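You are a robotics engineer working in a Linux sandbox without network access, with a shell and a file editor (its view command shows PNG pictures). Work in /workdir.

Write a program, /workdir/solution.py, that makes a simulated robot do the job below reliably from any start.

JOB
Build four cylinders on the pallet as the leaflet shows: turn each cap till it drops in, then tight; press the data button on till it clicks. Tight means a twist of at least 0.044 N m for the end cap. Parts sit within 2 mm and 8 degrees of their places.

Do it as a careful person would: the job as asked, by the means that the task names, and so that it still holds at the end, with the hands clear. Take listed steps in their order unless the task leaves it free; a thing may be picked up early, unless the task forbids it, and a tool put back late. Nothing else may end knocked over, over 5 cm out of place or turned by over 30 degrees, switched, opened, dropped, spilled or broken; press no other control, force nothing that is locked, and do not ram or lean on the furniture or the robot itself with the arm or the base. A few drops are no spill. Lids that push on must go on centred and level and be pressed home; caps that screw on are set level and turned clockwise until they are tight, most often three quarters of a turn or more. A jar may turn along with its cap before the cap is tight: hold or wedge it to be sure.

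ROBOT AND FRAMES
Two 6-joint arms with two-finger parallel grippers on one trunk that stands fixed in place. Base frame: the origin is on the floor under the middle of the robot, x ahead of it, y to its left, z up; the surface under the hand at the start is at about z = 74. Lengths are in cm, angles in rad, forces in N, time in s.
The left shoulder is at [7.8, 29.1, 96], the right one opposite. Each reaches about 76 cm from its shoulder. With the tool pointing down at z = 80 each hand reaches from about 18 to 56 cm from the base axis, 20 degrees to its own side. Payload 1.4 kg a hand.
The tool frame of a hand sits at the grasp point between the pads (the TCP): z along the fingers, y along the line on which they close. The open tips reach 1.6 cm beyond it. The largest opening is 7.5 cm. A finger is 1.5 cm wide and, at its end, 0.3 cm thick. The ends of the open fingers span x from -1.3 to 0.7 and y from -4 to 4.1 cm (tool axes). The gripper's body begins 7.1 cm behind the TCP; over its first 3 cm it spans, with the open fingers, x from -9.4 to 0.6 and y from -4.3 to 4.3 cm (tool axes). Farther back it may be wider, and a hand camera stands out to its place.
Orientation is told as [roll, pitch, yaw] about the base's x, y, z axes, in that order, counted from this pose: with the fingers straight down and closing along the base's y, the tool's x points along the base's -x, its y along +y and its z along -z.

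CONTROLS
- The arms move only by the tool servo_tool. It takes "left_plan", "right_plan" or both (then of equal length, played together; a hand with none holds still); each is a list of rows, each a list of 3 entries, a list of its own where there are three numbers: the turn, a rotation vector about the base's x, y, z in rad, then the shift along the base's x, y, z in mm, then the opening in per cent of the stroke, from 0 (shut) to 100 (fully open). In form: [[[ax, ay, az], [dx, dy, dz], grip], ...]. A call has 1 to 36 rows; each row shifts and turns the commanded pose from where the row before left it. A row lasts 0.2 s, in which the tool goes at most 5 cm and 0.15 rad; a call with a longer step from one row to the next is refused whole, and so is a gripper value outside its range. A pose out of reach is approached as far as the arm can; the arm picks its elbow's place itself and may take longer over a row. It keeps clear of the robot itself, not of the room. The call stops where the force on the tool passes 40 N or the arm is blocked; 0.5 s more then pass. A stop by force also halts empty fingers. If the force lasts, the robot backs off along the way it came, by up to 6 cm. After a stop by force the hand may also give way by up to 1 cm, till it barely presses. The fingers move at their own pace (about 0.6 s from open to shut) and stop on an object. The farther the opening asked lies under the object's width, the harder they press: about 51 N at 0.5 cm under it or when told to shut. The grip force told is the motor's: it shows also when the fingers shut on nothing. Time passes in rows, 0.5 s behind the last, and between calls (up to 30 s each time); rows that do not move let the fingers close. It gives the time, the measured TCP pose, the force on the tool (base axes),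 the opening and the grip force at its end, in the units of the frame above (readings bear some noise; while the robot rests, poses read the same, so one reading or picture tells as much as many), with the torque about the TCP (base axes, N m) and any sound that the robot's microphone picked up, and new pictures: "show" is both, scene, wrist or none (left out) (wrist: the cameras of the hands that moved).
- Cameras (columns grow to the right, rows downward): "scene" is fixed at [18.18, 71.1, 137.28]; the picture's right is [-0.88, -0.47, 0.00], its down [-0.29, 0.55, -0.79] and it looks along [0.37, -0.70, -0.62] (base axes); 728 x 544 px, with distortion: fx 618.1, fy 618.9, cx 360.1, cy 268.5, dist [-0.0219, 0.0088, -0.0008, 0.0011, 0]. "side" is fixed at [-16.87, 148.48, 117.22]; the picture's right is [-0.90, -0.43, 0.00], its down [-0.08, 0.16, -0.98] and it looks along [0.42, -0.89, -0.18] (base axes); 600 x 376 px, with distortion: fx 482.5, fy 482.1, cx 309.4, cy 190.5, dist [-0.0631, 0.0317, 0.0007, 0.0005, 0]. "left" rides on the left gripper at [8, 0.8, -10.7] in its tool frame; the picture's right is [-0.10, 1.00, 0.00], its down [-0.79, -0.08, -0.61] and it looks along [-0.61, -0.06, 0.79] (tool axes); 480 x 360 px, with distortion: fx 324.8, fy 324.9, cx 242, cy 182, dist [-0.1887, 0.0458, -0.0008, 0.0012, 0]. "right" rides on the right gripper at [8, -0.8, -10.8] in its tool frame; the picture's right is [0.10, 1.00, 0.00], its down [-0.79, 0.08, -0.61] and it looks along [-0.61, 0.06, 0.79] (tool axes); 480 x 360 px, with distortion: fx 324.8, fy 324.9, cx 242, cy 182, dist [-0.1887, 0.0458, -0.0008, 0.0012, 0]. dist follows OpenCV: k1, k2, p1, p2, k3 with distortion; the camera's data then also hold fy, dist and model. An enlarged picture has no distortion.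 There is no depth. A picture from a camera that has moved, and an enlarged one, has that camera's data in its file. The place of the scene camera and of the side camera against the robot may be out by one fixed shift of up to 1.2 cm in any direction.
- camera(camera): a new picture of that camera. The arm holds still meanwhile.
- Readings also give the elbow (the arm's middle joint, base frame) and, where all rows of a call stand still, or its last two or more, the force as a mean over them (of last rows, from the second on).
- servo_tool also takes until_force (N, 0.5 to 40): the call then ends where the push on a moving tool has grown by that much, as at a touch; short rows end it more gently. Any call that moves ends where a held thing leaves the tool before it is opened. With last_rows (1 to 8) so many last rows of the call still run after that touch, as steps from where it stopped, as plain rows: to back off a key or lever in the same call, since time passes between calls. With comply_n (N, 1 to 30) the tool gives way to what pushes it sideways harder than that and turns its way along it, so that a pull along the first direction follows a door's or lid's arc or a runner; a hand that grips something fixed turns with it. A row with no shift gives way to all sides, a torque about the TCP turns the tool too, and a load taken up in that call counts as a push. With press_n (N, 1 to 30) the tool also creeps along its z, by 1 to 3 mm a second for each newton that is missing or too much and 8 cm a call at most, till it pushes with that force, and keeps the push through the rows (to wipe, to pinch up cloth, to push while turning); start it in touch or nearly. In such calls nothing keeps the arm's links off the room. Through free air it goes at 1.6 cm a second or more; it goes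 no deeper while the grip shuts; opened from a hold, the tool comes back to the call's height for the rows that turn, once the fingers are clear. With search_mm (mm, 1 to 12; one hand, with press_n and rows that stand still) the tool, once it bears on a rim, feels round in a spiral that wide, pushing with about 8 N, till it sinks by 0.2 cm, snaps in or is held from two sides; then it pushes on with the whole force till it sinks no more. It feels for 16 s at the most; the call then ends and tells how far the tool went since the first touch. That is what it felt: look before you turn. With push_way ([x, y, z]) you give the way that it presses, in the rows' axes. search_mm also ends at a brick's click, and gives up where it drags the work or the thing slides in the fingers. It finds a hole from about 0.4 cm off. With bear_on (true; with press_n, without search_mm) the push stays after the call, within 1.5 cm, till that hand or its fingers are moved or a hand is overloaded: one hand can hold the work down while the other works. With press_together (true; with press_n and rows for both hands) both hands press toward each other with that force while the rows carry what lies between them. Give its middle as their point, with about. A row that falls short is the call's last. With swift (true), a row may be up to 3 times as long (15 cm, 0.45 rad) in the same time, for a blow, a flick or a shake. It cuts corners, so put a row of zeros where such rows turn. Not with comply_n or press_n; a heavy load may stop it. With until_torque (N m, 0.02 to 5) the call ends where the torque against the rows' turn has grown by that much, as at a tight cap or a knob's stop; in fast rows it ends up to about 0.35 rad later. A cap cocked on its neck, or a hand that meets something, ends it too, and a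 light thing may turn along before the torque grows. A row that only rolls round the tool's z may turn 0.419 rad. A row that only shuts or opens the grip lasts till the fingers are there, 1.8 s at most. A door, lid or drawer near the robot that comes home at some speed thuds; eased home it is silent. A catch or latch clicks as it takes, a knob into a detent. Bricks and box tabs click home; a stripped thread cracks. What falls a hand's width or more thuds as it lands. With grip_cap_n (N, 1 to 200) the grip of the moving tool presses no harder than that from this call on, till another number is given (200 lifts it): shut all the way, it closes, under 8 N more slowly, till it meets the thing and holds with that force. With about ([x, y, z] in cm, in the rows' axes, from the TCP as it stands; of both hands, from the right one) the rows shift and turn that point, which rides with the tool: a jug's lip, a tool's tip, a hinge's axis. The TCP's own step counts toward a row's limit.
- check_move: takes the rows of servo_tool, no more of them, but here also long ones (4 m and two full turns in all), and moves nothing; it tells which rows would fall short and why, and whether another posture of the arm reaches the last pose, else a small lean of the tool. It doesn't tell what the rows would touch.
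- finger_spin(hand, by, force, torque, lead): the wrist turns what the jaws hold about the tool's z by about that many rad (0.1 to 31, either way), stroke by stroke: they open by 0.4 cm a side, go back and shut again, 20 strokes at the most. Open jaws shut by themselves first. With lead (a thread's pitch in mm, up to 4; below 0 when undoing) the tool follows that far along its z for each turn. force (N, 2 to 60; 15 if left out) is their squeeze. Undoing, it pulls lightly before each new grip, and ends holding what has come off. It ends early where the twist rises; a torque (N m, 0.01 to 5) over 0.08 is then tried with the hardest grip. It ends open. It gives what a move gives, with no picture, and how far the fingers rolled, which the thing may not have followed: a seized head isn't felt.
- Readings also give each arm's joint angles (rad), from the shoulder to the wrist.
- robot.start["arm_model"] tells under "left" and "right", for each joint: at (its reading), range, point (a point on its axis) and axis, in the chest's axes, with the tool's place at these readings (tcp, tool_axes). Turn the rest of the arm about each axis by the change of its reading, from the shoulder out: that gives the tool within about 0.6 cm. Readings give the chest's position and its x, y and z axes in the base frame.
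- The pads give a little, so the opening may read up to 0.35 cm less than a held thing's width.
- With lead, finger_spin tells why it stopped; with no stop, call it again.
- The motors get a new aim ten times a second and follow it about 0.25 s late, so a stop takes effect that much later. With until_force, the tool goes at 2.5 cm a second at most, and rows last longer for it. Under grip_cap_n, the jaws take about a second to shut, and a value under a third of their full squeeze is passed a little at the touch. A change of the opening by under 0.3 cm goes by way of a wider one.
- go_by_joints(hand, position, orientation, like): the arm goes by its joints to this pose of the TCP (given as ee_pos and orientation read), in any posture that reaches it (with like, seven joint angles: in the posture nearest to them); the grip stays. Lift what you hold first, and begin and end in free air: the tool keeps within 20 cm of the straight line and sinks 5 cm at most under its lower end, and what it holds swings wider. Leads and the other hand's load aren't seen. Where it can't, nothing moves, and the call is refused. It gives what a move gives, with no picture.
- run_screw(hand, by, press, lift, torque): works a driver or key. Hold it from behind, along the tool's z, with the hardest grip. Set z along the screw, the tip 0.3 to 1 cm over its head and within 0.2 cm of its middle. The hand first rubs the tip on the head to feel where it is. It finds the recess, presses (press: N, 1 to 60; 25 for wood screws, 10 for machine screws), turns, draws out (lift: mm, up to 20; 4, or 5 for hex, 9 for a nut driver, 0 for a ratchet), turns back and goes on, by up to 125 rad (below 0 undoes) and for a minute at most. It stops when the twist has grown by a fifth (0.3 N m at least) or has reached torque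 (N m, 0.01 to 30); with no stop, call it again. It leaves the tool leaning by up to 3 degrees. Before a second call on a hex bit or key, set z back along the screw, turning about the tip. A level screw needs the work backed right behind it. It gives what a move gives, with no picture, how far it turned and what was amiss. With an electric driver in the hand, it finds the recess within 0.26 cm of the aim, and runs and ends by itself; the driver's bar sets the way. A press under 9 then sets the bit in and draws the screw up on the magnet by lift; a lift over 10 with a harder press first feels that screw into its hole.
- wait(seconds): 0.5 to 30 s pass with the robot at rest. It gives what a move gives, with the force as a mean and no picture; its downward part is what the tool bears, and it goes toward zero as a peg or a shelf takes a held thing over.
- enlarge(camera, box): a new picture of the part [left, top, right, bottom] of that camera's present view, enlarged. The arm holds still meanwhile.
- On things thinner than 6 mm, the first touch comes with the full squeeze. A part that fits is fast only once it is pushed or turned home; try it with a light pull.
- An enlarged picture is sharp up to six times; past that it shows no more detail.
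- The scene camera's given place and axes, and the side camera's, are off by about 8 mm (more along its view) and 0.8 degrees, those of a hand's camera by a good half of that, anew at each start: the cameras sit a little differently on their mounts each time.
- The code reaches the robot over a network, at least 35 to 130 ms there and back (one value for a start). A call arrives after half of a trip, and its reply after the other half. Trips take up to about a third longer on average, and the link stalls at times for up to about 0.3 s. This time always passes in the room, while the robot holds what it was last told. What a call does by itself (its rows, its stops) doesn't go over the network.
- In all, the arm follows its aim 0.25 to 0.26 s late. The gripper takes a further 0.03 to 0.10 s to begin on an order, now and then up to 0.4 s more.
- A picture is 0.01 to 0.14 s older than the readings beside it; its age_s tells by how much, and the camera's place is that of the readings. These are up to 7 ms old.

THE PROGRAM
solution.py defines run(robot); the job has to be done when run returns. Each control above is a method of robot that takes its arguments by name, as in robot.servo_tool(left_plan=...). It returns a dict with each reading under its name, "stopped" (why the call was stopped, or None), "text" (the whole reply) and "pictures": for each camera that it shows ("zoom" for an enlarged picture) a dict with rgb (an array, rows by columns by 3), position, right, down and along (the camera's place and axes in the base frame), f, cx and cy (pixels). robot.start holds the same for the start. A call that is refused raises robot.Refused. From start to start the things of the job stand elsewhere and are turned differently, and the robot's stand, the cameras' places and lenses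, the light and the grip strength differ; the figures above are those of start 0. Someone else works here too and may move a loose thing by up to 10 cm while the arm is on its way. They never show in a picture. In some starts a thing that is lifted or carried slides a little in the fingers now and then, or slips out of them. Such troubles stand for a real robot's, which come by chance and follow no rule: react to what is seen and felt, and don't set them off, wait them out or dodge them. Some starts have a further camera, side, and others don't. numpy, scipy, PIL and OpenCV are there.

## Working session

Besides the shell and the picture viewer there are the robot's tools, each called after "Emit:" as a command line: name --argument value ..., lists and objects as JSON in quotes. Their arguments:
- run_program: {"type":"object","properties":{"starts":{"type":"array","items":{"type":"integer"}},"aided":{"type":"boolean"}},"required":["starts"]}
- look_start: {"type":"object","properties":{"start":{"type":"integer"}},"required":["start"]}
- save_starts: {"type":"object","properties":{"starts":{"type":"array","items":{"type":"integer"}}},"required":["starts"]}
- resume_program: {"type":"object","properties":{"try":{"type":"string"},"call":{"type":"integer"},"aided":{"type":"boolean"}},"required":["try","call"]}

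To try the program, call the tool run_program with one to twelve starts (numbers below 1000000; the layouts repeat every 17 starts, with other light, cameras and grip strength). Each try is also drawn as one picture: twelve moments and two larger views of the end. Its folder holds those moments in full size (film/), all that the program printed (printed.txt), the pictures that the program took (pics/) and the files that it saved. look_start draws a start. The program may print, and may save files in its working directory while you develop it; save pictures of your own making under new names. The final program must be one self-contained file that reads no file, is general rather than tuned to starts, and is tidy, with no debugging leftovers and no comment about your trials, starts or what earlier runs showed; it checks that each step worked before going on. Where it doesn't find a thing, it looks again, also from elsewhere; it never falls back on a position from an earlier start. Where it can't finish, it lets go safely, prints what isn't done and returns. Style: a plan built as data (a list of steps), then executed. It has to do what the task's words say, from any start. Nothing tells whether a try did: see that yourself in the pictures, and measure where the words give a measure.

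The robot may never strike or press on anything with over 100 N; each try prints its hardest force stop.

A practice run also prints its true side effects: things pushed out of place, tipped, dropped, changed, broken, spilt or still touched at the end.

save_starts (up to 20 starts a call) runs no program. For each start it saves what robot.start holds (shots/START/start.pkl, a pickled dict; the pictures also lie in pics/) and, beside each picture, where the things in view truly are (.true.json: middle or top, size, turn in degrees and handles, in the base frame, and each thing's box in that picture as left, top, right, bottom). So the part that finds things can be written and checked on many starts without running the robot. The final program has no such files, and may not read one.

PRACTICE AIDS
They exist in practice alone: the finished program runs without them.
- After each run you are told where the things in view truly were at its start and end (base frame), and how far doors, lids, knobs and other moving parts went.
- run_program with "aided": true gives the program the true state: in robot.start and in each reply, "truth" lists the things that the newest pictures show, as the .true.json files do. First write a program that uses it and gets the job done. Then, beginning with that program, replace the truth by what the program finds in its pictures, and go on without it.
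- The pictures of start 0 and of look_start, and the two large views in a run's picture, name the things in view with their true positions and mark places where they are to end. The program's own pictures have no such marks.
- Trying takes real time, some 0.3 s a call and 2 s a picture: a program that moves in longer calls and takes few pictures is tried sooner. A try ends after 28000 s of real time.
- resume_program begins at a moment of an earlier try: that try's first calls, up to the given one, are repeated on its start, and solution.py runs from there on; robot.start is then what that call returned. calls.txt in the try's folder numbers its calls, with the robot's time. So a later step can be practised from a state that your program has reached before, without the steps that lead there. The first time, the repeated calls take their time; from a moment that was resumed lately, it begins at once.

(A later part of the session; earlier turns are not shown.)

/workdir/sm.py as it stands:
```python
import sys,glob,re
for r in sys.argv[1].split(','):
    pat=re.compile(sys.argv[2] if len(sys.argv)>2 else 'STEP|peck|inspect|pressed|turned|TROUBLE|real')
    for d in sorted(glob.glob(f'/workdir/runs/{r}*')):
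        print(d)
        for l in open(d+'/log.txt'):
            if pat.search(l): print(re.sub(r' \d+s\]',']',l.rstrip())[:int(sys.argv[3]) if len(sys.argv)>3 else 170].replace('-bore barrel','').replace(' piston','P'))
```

```bash
cd /workdir && cat src/c_hand.py
```

```text
# --------------------------------------------------------------------------------------- hands

@functools.lru_cache(maxsize=64)
def hand_points(opening, sign):
    """Balls [x, y, z, radius] in the tool frame that stand for the fingers, body and camera."""
    def line(a, b, count):
        return np.linspace(a, b, count)
    balls = [[[8.7, 0.9 * sign, -11.6, 2.0], [4.0, 0.0, -14.0, 2.0], [-4.4, 0.0, -14.0, 3.8]]]
    for s in (1, -1):
        y = s * (opening / 2 + 0.15)
        balls += [line([0.45, y, 1.45, 0.15], [0.3, y + s * 0.3, -1.1, 0.35], 5),
                  line([0.3, y + s * 0.3, -1.1, 0.35], [-0.2, y + s * 1.9, -6.4, 0.9], 6),
                  line([-0.55, y, 1.45, 0.15], [-4.7, y + s * 0.2, -3.0, 0.4], 8),
                  line([-4.7, y + s * 0.2, -3.0, 0.4], [-8.9, y + s * 0.4, -5.4, 1.2], 5),
                  line([0.0, s * 3.7, -7.7, 0.7], [-8.8, s * 3.7, -7.7, 0.7], 6)]
    return np.vstack(balls + [line([-8.8, -3.0, -7.7, 0.7], [-8.8, 3.0, -7.7, 0.7], 4)])


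def linkage(model, angles):
    """The tool's pose at these joint angles, by the robot's arm model, and its Jacobian."""
    chain, axes, points = Pose(), [], []
    for joint, angle in zip(JOINTS, angles):
        axis, point = unit(np.array(model["axis"][joint])), np.array(model["point"][joint])
        axes.append(chain.R @ axis)
        points.append(chain @ point)
        chain = chain @ Pose().turned(rot(axis * (angle - model["at"][joint])), point)
    tool = chain @ Pose(model["tcp"], rot(rotvec(np.transpose(model["tool_axes"]))))
    return tool, np.vstack([np.cross(axes, tool.p - points).T, np.transpose(axes)])


def joint_angles(model, angles, wanted):
    """The joint angles, found from these, at which the model's tool comes closest to the pose."""
    weights = np.repeat([1.0, 20.0], 3)
    for _ in range(14):
        tool, jacobian = linkage(model, angles)
        slopes = jacobian * weights[:, None]
        miss = np.r_[wanted.p - tool.p, rotvec(wanted.R @ tool.R.T)] * weights
        step = np.linalg.solve(slopes.T @ slopes + 4.0 * np.eye(6), slopes.T @ miss)
        angles = angles + step / max(1.0, np.abs(step).max() / 0.35)
        if np.abs(step).max() < 0.005:
            break
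    return angles


def grasp_pose(kind, place, yaw, lean):
    """The tool's pose with a part that stands at the place between the fingertips."""
    axes = tool_axes(yaw, lean)
    pinch = [0.3 * np.clip(lean / 0.35, -1, 1), 0.0, TIP_Z]
    return Pose(place + UP * (kind.height - kind.bite) - axes @ pinch, axes)


def backed_off(pose, distance):
    return pose.shifted(distance * unit(UP - pose.axis))


def rows_between(a, b, pace):
    """Rows of (turn, shift) that lead from one pose to the other at `pace` cm a row."""
    turn, shift = rotvec(b.R @ a.R.T), b.p - a.p
    if not (norm(shift) < 60.0 and TABLE - 12.0 < b.p[2] < TABLE + 40.0):
        raise Trouble("an arm was about to leave its work space")
    count = int(max(norm(shift) / pace, norm(turn) / min(0.08 * pace, 0.14))) + 1
    return [(turn / count, shift / count)] * count


class Hand(Eye):
    """An arm with its gripper and camera. Its pose is the reading, put right by what it sees."""

    def __init__(self, robot, side):
        super().__init__(robot, side)
        self.sign = 1.0 if side == "left" else -1.0
        self.base = np.array(robot.start["chest position"]) + [6.0, 30.0 * self.sign, 0.0]
        self.model = robot.start["arm_model"][side]
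        self.offsets, self.doubt = np.zeros(6), np.diag(PLAY ** 2)     # of the joints from their readings
        self.learnt_at = np.full(6, np.inf)    # the joint angles at which these were last learnt
        self.skew, self.sag, self.mount = np.eye(3), 0.0, Pose()       # what they leave unexplained
        self.load = 0.0                        # the force with which it is told to press down
        self.clicked = False                   # whether a click was heard as it moved
        self.note(robot.start)
        self.mount = self.told_mount = self.pose.inv() @ told_pose(robot.start["pictures"][side])
        self.locate(self.reading)
        self.opening = self.width
        self.kind, self.grip = None, None      # what it holds, and its pose in the tool frame

    def note(self, reply):
        self.reply = reply
        self.width = reply[f"{self.name}_grip_width"]
        self.force = np.array(reply[f"{self.name}_force"])
        self.clicked |= any(sound in str(reply.get("heard")) for sound in ("click", "snap"))
        self.angles = np.array(reply[f"{self.name}_joint angles"])[JOINTS]
        axes = Rotation.from_euler("xyz", reply[f"{self.name}_orientation"]).as_matrix() @ DOWNWARD
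        self.locate(Pose(reply[f"{self.name}_ee_pos"], axes))

    def locate(self, reading):
        self.reading = reading
        told, true = (linkage(self.model, self.angles + offsets)[0] for offsets in (0.0, self.offsets))
        pose = reading @ told.inv() @ true
        self.pose = Pose(pose.p + UP * self.sag, pose.R @ self.skew)
        self.camera = self.pose @ self.mount

    def viewpoint(self, picture):
        self.locate(told_pose(picture) @ self.told_mount.inv())    # the arm may have settled since
        return self.camera

    @property
    def part(self):
        return self.pose @ self.grip

    @property
    def lowest(self):
        """The height of the lowest corner of the fingertips."""
        return min((self.pose @ finger_corners(side, self.width)[0])[:, 2].min() for side in (1, -1))

    def fingers(self):
        return [solid(self.pose @ body, 0.04) for side in (1, -1) for body in finger_corners(side, self.width)]

    def solids(self):
        beam = solid(list(itertools.product(*zip(*BEAM))), 0.3)
        return self.fingers() + [beam] + ([self.kind.hull(self.part, 0.04)] if self.kind else [])

    def learn(self, seen, z, noise):
        """Updates the joints' offsets, as a Kalman filter does, by a thing that stands upright at z."""
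        jacobian = linkage(self.model, self.angles + self.offsets)[1]
        lever = np.cross(jacobian[3:].T, seen.p - self.pose.p)
        slopes = np.vstack([jacobian[3:5], jacobian[2] + lever[:, 2]])
        miss = np.r_[rotvec(turn_onto(seen.axis, UP))[:2], z - seen.p[2]]
        spread = slopes @ self.doubt @ slopes.T + np.diag(noise ** 2)
        spread *= max(1.0, miss @ np.linalg.solve(spread, miss) / 9.0)     # a wild one counts less
        gain = self.doubt @ slopes.T @ np.linalg.inv(spread)
        self.offsets = self.offsets + gain @ miss
        self.doubt = self.doubt - gain @ slopes @ self.doubt + np.diag((0.01 * PLAY) ** 2)
        self.learnt_at = self.angles
        self.locate(self.reading)

    def level(self, seen, z):
        news, seen = min(1.0, np.abs(self.angles - self.learnt_at).max() / 0.4), self.pose.inv() @ seen
        self.skew, self.sag = np.eye(3), 0.0
        self.locate(self.reading)
        if news > 0.2:
            noise = np.array([0.008, 0.008, 0.2] if z == PLATE else [0.02, 0.02, 0.35])
            self.learn(self.pose @ seen, z, noise / np.sqrt(news))
        turn = turn_onto((self.pose @ seen).axis, UP)
        self.skew = rot(rotvec(self.pose.R.T @ turn @ self.pose.R))
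        self.sag = z - (self.pose @ seen).turned(turn, self.pose.p).p[2]
        self.locate(self.reading)
        return self.pose @ seen

    def posture(self, pose):
        """For a pose of the tool: the wrist's distance from the shoulder, its bend past its end, its roll."""
        wrist = pose @ [-4.4, 0.0, -16.65] - self.base
        out = unit(wrist * [1, 1, 0])
        lean = np.arctan2(pose.axis @ out, -pose.axis[2])
        far = wrist @ out - 2.0 - 7.38 * np.sin(lean)
        high = wrist[2] + 7.38 * np.cos(lean)
        span = np.hypot(far, high)
        elbow = np.arccos(np.clip((span ** 2 + 25.23 ** 2 - 26.4 ** 2) / (2 * span * 25.23), -1.0, 1.0))
        bend = np.arctan2(high, far) - elbow - lean - 0.21 - self.offsets[3]
        return span, bend, wrap(yaw_and_lean(pose.R)[0] - bearing(out))

    def reaches(self, pose, spare):
        """Whether the joints can take the tool there, with `spare` cm of the arm's length left."""
        span, bend, roll = self.posture(pose)
        return bool(14.0 < span < 51.4 - spare and bend < -0.04 * spare and abs(roll) < 1.85)

    def unease(self, pose):
        """A cost for coming near the end of the arm's stretch or of the wrist's bend."""
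        span, bend, _ = self.posture(pose)
        return 0.2 * max(0.0, span - 47.0) ** 2 + 12.0 * max(0.0, bend + 0.12)

    def polar(self, pose):
        """A pose as distance from the arm's axis, bearing, height, yaw beyond the bearing, lean."""
        out = pose.p - self.base
        yaw, lean = yaw_and_lean(pose.R)
        return np.array([norm(out[:2]), bearing(out), pose.p[2], wrap(yaw - bearing(out)), lean])

    def from_polar(self, far, angle, z, yaw, lean):
        return Pose(self.base * [1, 1, 0] + far * heading(angle) + z * UP, tool_axes(angle + yaw, lean))

    def mirrored(self, far, angle, z, yaw, lean):
        """This hand's counterpart of a pose of the left hand."""
        return self.from_polar(far, self.sign * angle, z, self.sign * yaw, lean)

    def send(self, rows, **options):
        """Plays rows of (turn, shift in cm); returns why they were stopped, or None."""
        grip = float(np.clip(100 * self.opening / STROKE, 0, 100))
        shortfalls = 0
        while rows:
            plan = [[[float(a) for a in turn], [10 * float(d) for d in shift], grip] for turn, shift in rows[:36]]
            self.note(self.call(self.robot.servo_tool, **{f"{self.name}_plan": plan}, **options))
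            short = re.search(r"out of reach.*?row (\d+)", self.reply["text"])     # such a row is the call's last
            rows, shortfalls = rows[int(short[1]) if short else 36:], shortfalls + bool(short)
            if self.reply["stopped"] or shortfalls > 8:
                return self.reply["stopped"] or "out of reach"
        return None

    def aim(self, goal, load=0.0):
        """The reading to send the soft arm to, so that the tool is at the goal and presses down so hard."""
        angles = self.angles + self.offsets
        angles = joint_angles(self.model, angles, linkage(self.model, angles)[0] @ self.pose.inv() @ goal)
        true, jacobian = linkage(self.model, angles)
        wrench = -load * np.r_[UP, np.cross(TIP_Z * goal.axis, UP)]
        told, _ = linkage(self.model, angles - self.offsets + jacobian.T @ wrench / STIFFNESS)
        return Pose(goal.p - UP * self.sag, goal.R @ self.skew.T) @ true.inv() @ told

    def move(self, *goals, pace=3.0):
        """Goes through the poses in straight lines, at `pace` cm a row; stretched, the arm would swing."""
        way, rows = [self.reading] + [self.aim(goal) for goal in goals], []
        for a, b in zip(way, way[1:]):
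            span = max(self.posture(a)[0], self.posture(b)[0])
            rows += rows_between(a, b, min(pace, np.interp(span, [45.0, 49.0], [3.0, 1.2])))
        stopped = self.send(rows)
        if stopped:
            raise Trouble(f"the {self.name} arm was stopped: {stopped}")

    def dip(self, goal, rise, fall):
        """Rises, moves as from here to the goal, and comes down, always from the same side.

        Coming the same way each time leaves the joints' friction the same, so small moves are true.
        """
        out = unit((self.pose.p - self.base) * [1, 1, 0])
        top = goal.shifted(UP * rise)
        self.move(self.pose.shifted(UP * rise), top.shifted(0.3 * (np.cross(UP, out) - out)),
                  top.shifted(-0.4 * UP), top.shifted(-fall * UP), pace=0.7)

    def settle(self, goal, leeway=0.0):
        """Comes down to a pose that is near, and puts right what the soft joints leave over."""
        self.move(goal, pace=0.8)
        for slack in np.linspace(0.2, 0.45, 10):
            off = self.pose.p - goal.p
            say("grasp err", off)
            if off[2] > 0.2 and self.force[2] > 8.0:       # a finger has come down on something
                return False
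            if norm(off[:2]) > slack or off[2] < -0.7 * slack - leeway:
                self.dip(goal, 1.8, 1.6)
            elif off[2] > 0.5 * slack + leeway:
                self.move(self.pose.shifted(-UP * min(0.65 * off[2], 0.5)), pace=0.3)
            else:
                return True
        return False

    def strongest(self, goal):
        """The hardest that the fingertips can press at the goal."""
        return 10.0 * GIVE / norm(self.aim(goal, 10.0).p - self.aim(goal).p)

    def press(self, *stages, pace=0.6, **options):
        """Goes through (pose, load) stages, pressing straight down; returns why it stopped, or None."""
        way = [self.aim(*stage) for stage in ((self.pose, self.load),) + stages]
        stopped = self.send([row for a, b in zip(way, way[1:]) for row in rows_between(a, b, pace)],
                            **options)
        self.load = 0.0 if stopped else stages[-1][1]
        return stopped

    def rise(self, height):
        """Takes any load off, and goes straight up."""
        self.press((self.pose, 0.0), (self.pose.shifted(UP * height), 0.0), pace=0.8)

    def rest(self, rows=1, **options):
        return self.send([(np.zeros(3), np.zeros(3))] * rows, **options)

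    def open(self, width, **options):
        self.opening = width
        self.rest(2, **options)

    def way_point(self, far, angle, z, yaw, lean):
        """A pose on the way: clear of the beam and the shoulder, leaning as much as its reach asks for."""
        far = max(far, np.interp(z, [93.0, 99.0], [21.5 + 9.0 * lean, 0.0]))
        balls = hand_points(STROKE, self.sign)
        pose = self.from_polar(far, angle, z, yaw, lean)
        while (box_distance(pose @ balls[:, :3], *BEAM) - balls[:, 3]).min() < 2.0:
            pose = pose.shifted([0.5, 0.0, 0.0])
        poses = [Pose(pose.p, tool_axes(angle + yaw, lean + more)) for more in np.arange(0.0, 0.6, 0.05)]
        return next((pose for spare in (1.5, 0.5) for pose in poses if self.reaches(pose, spare)), poses[0])

    def travel(self, goal, opening=None):
        """Goes up, draws in, swings round, reaches out and comes down to the goal."""
        a, b = self.polar(self.pose), self.polar(goal)
        way = []
        if norm((goal.p - self.pose.p)[:2]) > 5.0 or abs(a[3] - b[3]) > 0.6:
            near = min(a[0], b[0], 44.0 if abs(a[1] - b[1]) > 0.12 else np.inf)
            stops = [a, np.r_[a[:2], max(a[2], CRUISE), a[3:]],
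                     np.r_[min(a[0], near), a[1], max(a[2], CRUISE), a[3], min(a[4], max(b[4], 0.3))],
                     np.r_[min(b[0], near), b[1], max(b[2], CRUISE), b[3], min(b[4], max(a[4], 0.3))],
                     np.r_[b[:2], max(b[2], CRUISE), b[3:]]]
            for start, end in zip(stops, stops[1:]):
                count = int(np.abs((end - start) * [1, start[0], 1, 25, 25]).max() / 7 + 0.99)
                way += [self.way_point(*stop) for stop in np.linspace(start, end, count + 1)[1:]]
        self.opening = self.opening if opening is None else opening
        self.move(*way, goal, pace=3.0)
        if norm(goal.p - self.pose.p) > 0.9 and self.force[2] < 8.0:
            self.move(goal)
        if norm(goal.p - self.pose.p) > 2.0:
            raise Trouble(f"the {self.name} arm did not get where it was sent")

    def find_fingers(self):
        """Fits the fingers' outlines at two openings; the match shows how the camera sits off its place."""
        views = []
        for width in (7.0, 2.0):
            self.open(width)
            shot = self.look((self.pose @ [0.6, 0.0, 0.0], 0.375 * self.width + 1.7))
            shot.camera = self.told_mount
            views.append((shot, shot.rgb, lambda eye, w=self.width: finger_outline(w), lambda pose: []))
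        match = fit_fingers(views)
        say("fingers", self.name, match.pose.p, match.quality)
        return match

    def calibrate(self, poses):
        """Learns where the camera sits, from the first of these poses at which the fingers show well."""
        best = Match(Pose())
        for pose in poses:
            if not best.good(0.75):
                self.travel(pose)
                best = max(best, self.find_fingers(), key=lambda match: match.quality)
        if not best.good(0.55):
            raise Trouble(f"the {self.name} hand's camera does not show its fingers")
        self.mount = best.pose.inv() @ self.told_mount
        self.locate(self.reading)

    def find_part(self, kind, place, screen, others=()):
        """The pose of a part of this kind on the table near the place, and not one of the others."""
        for balls, reach in (([kind.ball(place, 2.5)], 3.5), ([], 13.0)):
            shot = self.look(*balls)
            near = [spot for spot in candidates(shot, kind, around(place, reach))
                    if all(norm(spot - other) > min(2.5, norm(spot - place)) for other in others)]
            for other in sorted(near, key=lambda spot: norm(spot - place))[:4] + [place] * len(balls):
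                match = self.examine(shot, kind, other, 0.6, screen)
                if match:
                    return self.level(match.pose, TABLE)
        return None

    def grasp(self, kind, seen, yaw, lean, screen):
        """Closes in on a part that was seen from the hover, grips and lifts it; False if it is gone."""
        gap = kind.bite + 0.9
        self.move(backed_off(grasp_pose(kind, seen.p, yaw, lean), gap), pace=1.2)
        shot = self.look(kind.ball(seen.p, 0.6))
        match = fit_part(shot, kind, seen, [0.3, 0.3, 0.3, 0.02, 0.02, 1.0], 0.5, self.solids() + screen)
        if not match.good():
            self.move(backed_off(self.pose, HOVER - gap), pace=1.2)
            return False
        seen = self.level(match.pose, TABLE)
        if not self.settle(grasp_pose(kind, seen.p, yaw, lean)):
            raise Trouble(f"the fingers did not get round the {kind.name}")
        self.opening = 0.0
        self.rest(6, grip_cap_n=kind.squeeze)
        self.kind, self.grip = kind, self.pose.inv() @ seen
        for _ in range(3):                     # till it shows over the pallet
            self.move(backed_off(self.pose, 2.5), pace=1.0)
            if hidden(self.part @ circle(kind.radius, kind.height), self.camera.p, screen).mean() < 0.4:
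                break
        self.check_hold(solids=screen)
        return True

    def holds(self):
        return self.kind is not None and -0.5 < self.width - self.kind.width < 0.4

    def check_hold(self, shot=None, solids=()):
        """Makes sure that the part is still held, and sees how it lies in the fingers."""
        kind = self.kind
        if not self.holds():
            raise Trouble(f"the {kind.name} is not in the fingers")
        shot = shot or self.look(kind.ball(self.part.p, 0.6))
        solids, pinch = self.fingers() + list(solids), self.pose @ (UP * TIP_Z)
        match = fit_part(shot, kind, self.part, [0.3, 0.3, 0.3, 0.06, 0.06, 1.0], 0.3, solids)
        for pivot in 0.15 * np.array([0, 1, -1, 2, -2, 3, -3]):
            if not match.good(0.7):            # it may have slid or pivoted
                guess = self.part.turned(rot(pivot * self.pose.R[:, 1]), pinch)
                other = fit_part(shot, kind, guess, [0.9, 0.9, 0.9, 0.06, 0.06, 1.0], 0.9, solids)
                between = abs((self.pose.inv() @ other.pose @ (UP * (kind.height - kind.bite)))[1]) < 0.25
                if between and other.good(max(0.72, match.quality + 0.15)):
                    match = other
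        if not match.good(0.45):
            raise Trouble(f"the {kind.name} is not seen in the fingers")
        self.grip = self.pose.inv() @ match.pose
        say("grip", self.grip @ (UP * (kind.height - kind.bite)), self.grip.axis, self.width)

    def placing(self, point):
        """The tool's pose at which the held part stands upright on the point."""
        part = self.part
        return self.pose.turned(turn_onto(part.axis, UP), part.p).shifted(point - part.p)

    def release(self):
        gap = 0.55 if self.kind is SPRING else 1.0         # wider, the tips could catch in the barrel
        self.opening, self.kind = self.width + gap, None
        self.rest(4)
```

```bash
cd /workdir && python3 sm.py 044_start52 '.' 220 | awk '/^\[84[5-9]\]/{f=1} /^\[88[0-9]\]/{f=0} f' | head -70; echo ......; python3 sm.py 044_start52 '.' 220 | awk '/^\[119[0-9]\]/{f=1} /^\[124[0-9]\]/{f=0} f' | head -70
```

```text
[845]   fit 844 pallet [36.85,2.01,78.12] moved [0.06,0.05,-0.03] yaw -0.09 tilt [-0.0,-0.2] q 0.82 305
[845]   fit 844 pallet [36.85,2.03,78.14] moved [0.01,0.01,0.02] yaw -0.09 tilt [-0.1,-0.2] q 0.75 393
[845]   level l q [0.593,0.588,0.0,1.632,0.684,1.428,-0.719] offs [0.0,0.6,-0.8,5.0,0.0,-1.9] skew [0.58,0.38,-0.12] sag -0.07 P
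[845]   fit 845 end cap [40.1,7.47,79.84] moved [-0.11,-0.15,0.24] tilt [4.9,2.7] q 0.92 80
[845]   fit 845 end cap [40.1,7.47,79.85] moved [-0.11,-0.15,-0.45] tilt [4.9,2.7] q 0.92 80
[845]   fit 845 end cap [40.27,7.54,79.91] moved [-0.09,-0.08,-0.01] tilt [-1.8,1.9] q 0.41 80
[845]   fit 845 end cap [40.22,7.68,80.0] moved [-0.07,-0.07,0.08] tilt [-0.2,-0.9] q 0.44 80
[845]   fit 845 end cap [40.1,7.5,79.87] moved [-0.04,-0.25,-0.05] tilt [5.0,2.3] q 0.92 80
[845]   fit 845 end cap [40.08,7.5,79.89] moved [0.02,-0.13,-0.03] tilt [5.7,2.9] q 0.92 80
[845]   fit 845 end cap [40.09,7.47,79.86] moved [-0.04,-0.02,-0.06] tilt [5.3,3.0] q 0.91 80
[845]   fit 845 end cap [40.11,7.45,79.83] moved [-0.17,-0.04,-0.09] tilt [4.7,2.9] q 0.92 80
[845] inspect end cap [-0.11,-0.15,0.24] [4.91,2.66] 0.92 80 True barrel 42.1,8.0 z78.7 y-21 t0 cap 42.0,8.0 z80.3 y90 t5
[846]     l 13 d [0.21,-0.35,0.38] w [-0.09,0.08,1.56] -> [41.5,6.11,84.45] F [-2.9,2.8,-1.6] T [-0.08,-0.04,-0.07] g 5.61 0.0
[847]   fit 847 pallet [36.93,2.29,78.3] moved [0.09,0.28,0.15] yaw -1.13 tilt [0.3,0.5] q 0.55 247
[847]   fit 847 pallet [37.12,2.32,78.07] moved [-0.0,0.05,-0.08] yaw -0.25 tilt [0.2,0.2] q 0.8 254
[847]   fit 847 pallet [37.12,2.32,78.07] moved [-0.0,0.0,0.0] yaw -0.25 tilt [0.2,0.2] q 0.8 254
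[847]   fit 847 pallet [37.12,2.32,78.07] moved [0.0,-0.0,-0.0] yaw -0.25 tilt [0.2,0.2] q 0.8 254
[847]   level l q [0.578,0.592,0.0,1.588,0.733,1.721,0.796] offs [0.0,0.5,-0.8,4.9,-0.0,-1.9] skew [0.35,0.08,-0.07] sag 0.03 P
[848]     l 3 d [0.02,0.3,-2.31] w [-0.0,0.02,0.01] -> [41.56,6.46,82.29] F [0.3,0.5,2.6] T [0.05,0.08,-0.07] g 5.61 0.0
[848] grasp err [-0.0,0.08,0.14]
[849]     l 1 d [-0.0,0.0,-0.09] w [0.0,-0.0,0.0] -> [41.65,6.56,82.18] F [-1.7,0.4,-0.3] T [0.06,-0.03,0.05] g 5.61 0.1
[849] grasp err [0.08,0.18,0.03]
[850]     l 4 d [0.0,0.0,0.0] w [0.0,0.0,0.0] -> [41.5,6.64,81.89] F [-1.7,0.8,0.3] T [-0.02,-0.02,0.02] g 3.88 30.4 {'grip_cap_n': 30.0}
[850] regrip 3.88 [-0.07,0.26,-0.24] 2.21 barrel 42.1,7.9 z78.8 y-23 t1 cap 42.0,7.9 z80.4 y89 t5
[851]     l 2 d [0.0,-0.0,1.0] w [-0.0,0.0,-0.0] -> [41.58,6.65,82.5] F [-1.4,1.3,-2.2] T [0.0,-0.08,0.03] g 3.88 30.4
[851] lifted 3.88 barrel 42.2,7.9 z79.3 y-23 t1 cap 42.0,7.9 z81.0 y89 t6
[852]     l 6 d [0.05,0.02,0.61] w [0.04,-0.02,-0.52] -> [41.66,6.79,83.23] F [1.2,-0.7,-2.4] T [-0.08,-0.01,0.04] g 3.88 30.7
[854]   fit 853 pallet [37.07,2.17,78.27] moved [-0.07,-0.17,0.12] yaw -0.53 tilt [0.0,0.4] q 0.86 263
[854]   fit 853 pallet [37.07,2.17,78.28] moved [-0.0,0.0,0.01] yaw -0.52 tilt [-0.0,0.4] q 0.8 321
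[854]   level l q [0.574,0.623,0.0,1.588,0.679,1.639,0.293] offs [0.0,0.6,-0.8,5.0,-0.0,-1.9] skew [-0.04,0.19,0.01] sag -0.05 P
[854]   fit 854 end cap [40.59,7.85,81.28] moved [0.34,0.21,0.23] tilt [5.3,-3.1] q 0.99 72
[854] grip [-0.17,-0.0,1.21] [-0.28,-0.0,-0.96] 3.88
[854]   fit 854 wide [40.51,7.88,77.43] moved [0.03,0.08,-0.02] tilt [0.0,0.1] q 0.2 82
[855]     l 7 d [-0.27,0.07,-0.47] w [-0.05,-0.09,0.0] -> [41.51,6.83,83.37] F [2.9,-1.6,0.1] T [0.06,0.07,0.0] g 3.88 31.3
[857]   fit 856 pallet [37.16,2.18,78.06] moved [0.1,-0.03,-0.09] yaw -0.4 tilt [0.0,0.1] q 0.82 262
[857]   fit 856 pallet [37.17,2.16,78.04] moved [0.01,-0.02,-0.01] yaw -0.43 tilt [0.0,0.0] q 0.77 324
[857]   level l q [0.576,0.524,0.0,1.763,0.485,1.639,0.29] offs [0.0,0.6,-0.8,5.0,-0.0,-2.0] skew [-0.09,0.17,0.02] sag 0.07 P
[857]   fit 857 end cap [40.59,7.64,81.39] moved [-0.01,0.0,0.0] tilt [-0.5,0.5] q 0.9 72
[857] grip [-0.17,-0.01,1.2] [-0.28,-0.0,-0.96] 3.88
[857]   fit 857 wide [40.56,7.8,77.42] moved [-0.01,0.04,-0.03] tilt [-0.1,-0.1] q 0.14 91
[857] hover end cap [0.02,-0.12,1.42] [-0.45,0.46] [0.0,0.0,0.0]
[858]     l 7 d [0.01,0.07,-0.73] w [0.01,0.01,0.0] -> [41.24,6.85,82.6] F [-2.4,1.4,2.4] T [0.02,0.06,-0.02] g 3.88 30.6
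[860]   fit 859 pallet [37.13,2.17,78.13] moved [-0.04,-0.0,-0.02] yaw -0.43 tilt [0.0,-0.0] q 0.88 264
[860]   fit 859 pallet [37.13,2.16,78.13] moved [-0.01,-0.01,0.0] yaw -0.46 tilt [0.0,-0.1] q 0.85 316
[860]   level l q [0.578,0.545,0.0,1.759,0.49,1.637,0.291] offs [0.0,0.6,-0.8,5.0,-0.0,-2.0] skew [0.03,0.09,-0.01] sag 0.08 P
[860]   fit 860 end cap [40.34,7.73,80.66] moved [0.02,-0.0,-0.01] tilt [0.5,-0.1] q 0.97 72
[860] grip [-0.18,-0.0,1.22] [-0.28,-0.0,-0.96] 3.88
[860]   fit 860 wide [40.61,7.66,77.49] moved [0.08,-0.08,0.04] tilt [0.1,0.0] q 0.41 46
[860] hover end cap [-0.19,-0.01,0.69] [0.46,-0.13] [0.0,0.0,0.0]
[861]     l 6 d [0.18,0.02,-0.27] w [-0.0,-0.01,0.0] -> [41.72,6.79,82.68] F [4.1,-3.0,4.8] T [0.04,0.18,0.05] g 3.88 30.9
[863]   fit 862 pallet [37.28,2.3,78.17] moved [0.15,0.15,0.02] yaw -0.23 tilt [-0.0,0.1] q 0.83 256
[863]   fit 862 pallet [37.28,2.29,78.17] moved [-0.0,-0.01,-0.01] yaw -0.3 tilt [-0.0,0.1] q 0.78 315
[863]   level l q [0.572,0.545,0.0,1.758,0.471,1.639,0.29] offs [0.0,0.6,-0.8,5.0,-0.0,-2.0] skew [-0.08,0.14,0.02] sag 0.07 P
[863]   fit 863 end cap [40.86,7.65,80.72] moved [-0.01,0.0,0.01] tilt [-0.4,0.4] q 0.96 72
[863] grip [-0.17,-0.0,1.21] [-0.28,-0.0,-0.96] 3.88
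[863]   fit 863 wide [40.72,7.88,77.64] moved [0.06,-0.03,0.19] tilt [0.0,0.0] q 0.32 71
[863] hover end cap [0.19,-0.26,0.75] [-0.45,0.41] [0.0,0.0,0.0]
[864]     l 7 d [-0.17,0.25,-0.37] w [0.01,0.01,0.0] -> [41.29,6.94,82.53] F [0.8,-0.9,5.3] T [0.1,0.11,-0.02] g 3.88 30.6
[866]   fit 865 pallet [37.19,2.21,78.13] moved [-0.09,-0.09,-0.02] yaw -0.39 tilt [-0.0,-0.1] q 0.84 264
[866]   fit 865 pallet [37.19,2.22,78.14] moved [-0.0,0.01,0.01] yaw -0.36 tilt [-0.0,-0.2] q 0.82 318
[866]   level l q [0.576,0.539,0.0,1.77,0.476,1.641,0.29] offs [0.0,0.6,-0.8,5.0,-0.0,-2.0] skew [0.11,0.11,-0.03] sag 0.06 P
[866]   fit 866 end cap [40.43,7.89,80.61] moved [0.01,-0.0,-0.01] tilt [0.0,0.1] q 0.96 72
[866] grip [-0.18,-0.0,1.22] [-0.27,-0.0,-0.96] 3.88
[866]   fit 866 wide [40.68,7.81,77.49] moved [0.1,0.01,0.04] tilt [0.1,0.1] q 0.46 46
[866] hover end cap [-0.15,0.08,0.64] [0.02,0.05] [0.0,0.0,0.0]
[867]     l 6 d [0.15,-0.08,-0.24] w [0.0,-0.0,0.0] -> [41.29,6.94,82.5] F [-1.3,1.0,5.5] T [0.1,0.06,-0.02] g 3.88 30.6
[869]   fit 868 pallet [37.18,2.2,78.11] moved [-0.0,-0.0,-0.04] yaw -0.41 tilt [-0.0,0.0] q 0.84 264
[869]   fit 868 pallet [37.18,2.22,78.14] moved [-0.0,0.02,0.02] yaw -0.34 tilt [-0.1,-0.0] q 0.82 318
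[869]   level l q [0.576,0.541,0.0,1.77,0.476,1.641,0.29] offs [0.0,0.6,-0.8,5.0,-0.0,-2.0] skew [0.16,0.17,-0.05] sag 0.07 P
[869]   fit 869 end cap [40.43,7.91,80.59] moved [0.0,0.0,-0.0] tilt [0.1,-0.0] q 0.94 72
......
[1190]     l 6 d [0.07,-0.26,-0.39] w [-0.01,-0.01,-0.0] -> [41.88,6.76,83.16] F [-4.6,3.6,6.2] T [0.13,0.22,-0.06] g 3.83 30.3
[1192]   fit 1191 pallet [37.4,2.07,78.07] moved [0.0,-0.03,-0.08] yaw -0.5 tilt [0.1,0.1] q 0.81 178
[1192]   fit 1191 pallet [37.39,2.08,78.08] moved [-0.01,0.0,0.01] yaw -0.45 tilt [0.0,-0.1] q 0.8 240
[1192]   level l q [0.623,0.518,0.0,1.789,0.496,1.895,0.887] offs [0.0,1.0,-1.4,5.1,-0.2,-2.3] skew [0.48,0.24,-0.2] sag 0.05 P
[1192]   fit 1192 end cap [40.88,7.77,80.79] moved [-0.0,0.0,0.0] tilt [-0.2,0.0] q 0.97 74
[1192] grip [0.49,-0.0,1.42] [-0.39,0.0,-0.92] 3.83
[1192]   fit 1192 wide [40.74,7.67,77.42] moved [-0.05,-0.0,-0.03] tilt [-0.0,-0.1] q 0.38 84
[1192] hover end cap [0.09,0.1,0.82] [-0.22,0.05] [0.0,0.0,0.0]
[1193]     l 6 d [-0.06,-0.08,-0.3] w [0.0,0.0,-0.0] -> [41.83,6.8,83.16] F [-1.5,0.5,4.7] T [0.05,0.14,-0.02] g 3.83 30.5
[1195]   fit 1194 pallet [37.38,2.09,78.12] moved [-0.01,0.02,-0.03] yaw -0.52 tilt [0.1,0.1] q 0.82 178
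[1195]   fit 1194 pallet [37.38,2.09,78.13] moved [-0.0,0.0,0.01] yaw -0.51 tilt [0.1,0.1] q 0.8 240
[1195]   level l q [0.623,0.518,0.0,1.789,0.499,1.894,0.888] offs [0.0,1.0,-1.4,5.1,-0.2,-2.3] skew [0.44,0.11,-0.19] sag 0.09 P
[1195]   fit 1195 end cap [40.8,7.8,80.81] moved [-0.01,-0.0,0.01] tilt [-0.1,-0.0] q 0.97 74
[1195] grip [0.49,-0.0,1.41] [-0.39,0.0,-0.92] 3.83
[1195]   fit 1195 wide [40.78,7.68,77.4] moved [-0.01,-0.01,-0.05] tilt [-0.0,-0.1] q 0.41 82
[1195] hover end cap [0.0,0.11,0.84] [-0.14,-0.01] [0.0,0.0,0.0]
[1196]     l 3 d [-0.0,0.0,-0.83] w [0.0,-0.0,0.0] -> [41.95,6.76,83.02] F [-1.2,0.7,8.6] T [0.1,0.32,-0.01] g 3.83 30.9
[1197]     l 4 d [0.0,0.0,0.0] w [0.0,0.0,0.0] -> [42.03,6.69,82.34] F [0.4,-0.1,3.9] T [0.04,0.1,-0.02] g 4.83 0.1
[1197] laid barrel 42.2,8.0 z78.7 y-52 t0 cap 41.7,7.8 z80.4 y56 t6
[1199]   fit 1198 pallet [37.38,2.07,78.19] moved [-0.01,-0.02,0.04] yaw -0.54 tilt [0.0,0.1] q 0.76 206
[1199]   fit 1198 pallet [37.38,2.07,78.19] moved [0.0,-0.01,-0.01] yaw -0.58 tilt [-0.0,0.0] q 0.65 289
[1199]   level l q [0.623,0.534,0.0,1.799,0.463,1.899,0.887] offs [0.0,1.0,-1.4,5.1,-0.2,-2.3] skew [0.42,0.11,-0.18] sag 0.05 P
[1199]   fit 1199 end cap [40.87,7.65,79.52] moved [0.07,-0.0,-0.08] tilt [1.7,1.1] q 0.34 82
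[1199]   fit 1199 end cap [40.75,7.73,80.78] moved [-0.05,0.08,0.48] tilt [1.7,0.7] q 0.53 70
[1199]   fit 1199 end cap [40.9,7.69,80.03] moved [-0.04,0.03,0.11] tilt [-5.8,-0.2] q 0.29 82
[1199]   fit 1199 end cap [40.82,7.73,80.02] moved [-0.05,-0.06,0.1] tilt [-3.2,-5.0] q 0.3 82
[1199]   fit 1199 end cap [40.79,7.81,79.9] moved [0.06,0.02,-0.02] tilt [2.0,-3.8] q 0.29 82
[1199]   fit 1199 end cap [40.64,7.6,79.65] moved [-0.0,-0.05,-0.27] tilt [7.1,-0.5] q 0.41 82
[1199]   fit 1199 end cap [40.75,7.46,80.07] moved [0.03,-0.07,0.15] tilt [3.5,4.1] q 0.35 82
[1199]   fit 1199 end cap [40.87,7.44,79.59] moved [-0.0,-0.08,-0.33] tilt [-2.8,6.0] q 0.29 78
[1199] inspect end cap [-0.05,0.08,1.18] [1.71,0.72] 0.53 70 True barrel 42.2,8.0 z78.7 y-52 t0 cap 41.7,7.8 z80.4 y56 t6
[1200]     l 5 d [-0.59,0.11,2.66] w [0.02,-0.01,-0.31] -> [41.01,6.77,83.47] F [-0.7,-0.1,-1.0] T [-0.01,-0.07,0.07] g 5.63 0.0
[1201]   fit 1201 pallet [37.54,2.18,78.34] moved [0.16,0.12,0.19] yaw -0.53 tilt [-0.0,0.4] q 0.79 268
[1201]   level l q [0.62,0.475,0.0,1.847,0.424,1.796,0.572] offs [0.0,1.0,-1.4,5.1,-0.2,-2.3] skew [0.02,0.14,-0.01] sag -0.09 P
[1202]     l 1 d [0.44,0.06,0.1] w [-0.02,-0.02,-0.0] -> [41.49,6.78,83.61] F [2.0,-1.0,-0.1] T [0.03,0.03,0.01] g 5.63 0.0
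[1202] grasp err [-0.07,-0.05,0.02]
[1203]     l 4 d [0.0,0.0,0.0] w [0.0,0.0,0.0] -> [41.48,6.78,83.6] F [0.6,-0.7,-0.0] T [0.02,0.04,0.01] g 3.83 30.2 {'grip_cap_n': 30.0}
[1203] regrip 3.83 [-0.08,-0.05,0.0] 3.18 barrel 42.2,8.0 z78.7 y-52 t0 cap 41.7,7.5 z80.4 y85 t9
[1204]     l 2 d [0.0,-0.0,0.99] w [-0.0,0.0,-0.0] -> [41.45,6.92,84.38] F [-0.9,0.0,-0.8] T [-0.01,-0.04,0.01] g 3.83 30.7
[1204] lifted 3.83 barrel 42.2,8.0 z78.7 y-52 t0 cap 41.7,7.5 z80.4 y85 t9
[1205]     l 6 d [-0.02,0.31,0.64] w [0.04,-0.02,-0.52] -> [41.4,7.07,85.33] F [2.8,-3.5,-0.7] T [0.08,0.04,0.14] g 3.83 31.1
[1207]   fit 1206 pallet [37.52,1.99,78.19] moved [-0.01,-0.23,0.04] yaw -0.67 tilt [-0.0,0.5] q 0.82 306
[1207]   fit 1206 pallet [37.51,2.0,78.21] moved [-0.01,0.0,0.01] yaw -0.63 tilt [-0.1,0.5] q 0.79 439
[1207]   level l q [0.569,0.405,0.0,1.887,0.361,1.567,0.047] offs [0.0,1.0,-1.5,5.2,-0.2,-2.3] skew [-0.23,0.46,0.1] sag -0.09 P
[1207]   fit 1207 end cap [40.68,7.62,82.6] moved [-0.06,-0.01,0.08] tilt [3.3,0.5] q 0.57 74
[1207]   fit 1207 end cap [40.68,7.62,82.6] moved [-0.06,-0.01,0.09] tilt [3.3,0.5] q 0.55 74
[1207]   fit 1207 end cap [40.96,7.42,82.47] moved [0.32,-0.27,-0.08] tilt [6.1,-1.5] q 0.9 73
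[1207] grip [-0.05,-0.0,1.91] [-0.48,0.03,-0.87] 3.83
[1207]   fit 1207 wide [40.9,7.65,77.54] moved [-0.01,0.01,0.09] tilt [-0.0,-0.1] q 0.35 137
[1208]     l 9 d [-0.39,0.32,-2.0] w [-0.03,-0.11,0.0] -> [41.1,7.45,83.9] F [-0.5,-0.1,0.5] T [-0.01,0.03,-0.04] g 3.83 31.0
[1210]   fit 1209 pallet [37.43,1.85,78.06] moved [-0.05,-0.22,-0.09] yaw -0.86 tilt [0.0,-0.1] q 0.87 296
[1210]   fit 1209 pallet [37.43,1.87,78.08] moved [-0.0,0.03,0.02] yaw -0.91 tilt [-0.0,-0.3] q 0.85 374
[1210]   level l q [0.578,0.354,0.0,2.072,0.115,1.597,0.035] offs [0.0,1.0,-1.5,5.2,-0.2,-2.3] skew [-0.01,0.32,0.02] sag -0.04 P
[1210]   fit 1210 end cap [40.97,7.73,81.01] moved [-0.05,0.03,0.03] tilt [-0.0,0.4] q 0.88 72
[1210] grip [-0.02,-0.01,1.86] [-0.49,0.03,-0.87] 3.83
[1210]   fit 1210 wide [40.87,7.42,77.53] moved [0.0,-0.0,0.08] tilt [0.1,0.0] q 0.46 96
[1210] hover end cap [0.1,0.31,1.04] [-0.03,0.41] [0.0,0.0,0.0]
[1211]     l 6 d [-0.1,-0.34,-0.63] w [0.01,0.0,0.0] -> [41.05,7.03,83.66] F [-3.3,2.3,4.0] T [0.06,0.13,-0.03] g 3.83 30.6
[1213]   fit 1212 pallet [37.44,1.81,78.07] moved [0.03,-0.05,-0.08] yaw -0.84 tilt [0.1,0.0] q 0.89 292
[1213]   fit 1212 pallet [37.44,1.85,78.1] moved [-0.01,0.04,0.03] yaw -0.87 tilt [0.0,-0.1] q 0.82 384
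[1213]   level l q [0.588,0.363,0.0,2.073,0.099,1.604,0.04] offs [0.0,1.0,-1.5,5.2,-0.2,-2.3] skew [0.03,0.26,-0.01] sag -0.0 P
[1213]   fit 1213 end cap [40.98,7.31,80.78] moved [0.02,-0.01,-0.01] tilt [-0.4,0.6] q 0.89 72
[1213] grip [-0.03,-0.0,1.87] [-0.49,0.03,-0.87] 3.83
[1213]   fit 1213 wide [40.97,7.38,77.45] moved [0.08,-0.03,0.0] tilt [0.1,-0.1] q 0.45 92
[1213] hover end cap [0.09,-0.1,0.81] [-0.43,0.57] [0.0,0.0,0.0]
[1214]     l 6 d [-0.04,0.04,-0.29] w [0.01,0.01,0.0] -> [41.18,7.01,83.66] F [-0.8,1.7,4.3] T [0.01,0.09,-0.01] g 3.83 30.5
[1216]   fit 1215 pallet [37.43,1.83,78.1] moved [-0.01,-0.01,-0.05] yaw -0.89 tilt [0.1,0.1] q 0.88 291
[1216]   fit 1215 pallet [37.43,1.85,78.12] moved [-0.0,0.02,0.02] yaw -0.9 tilt [0.0,0.1] q 0.84 382
[1216]   level l q [0.59,0.368,0.0,2.066,0.103,1.611,0.038] offs [0.0,1.0,-1.5,5.2,-0.2,-2.3] skew [-0.02,0.26,0.02] sag 0.03 P
[1216]   fit 1216 end cap [41.13,7.28,80.79] moved [0.01,-0.01,-0.01] tilt [-0.7,0.1] q 0.89 72
```

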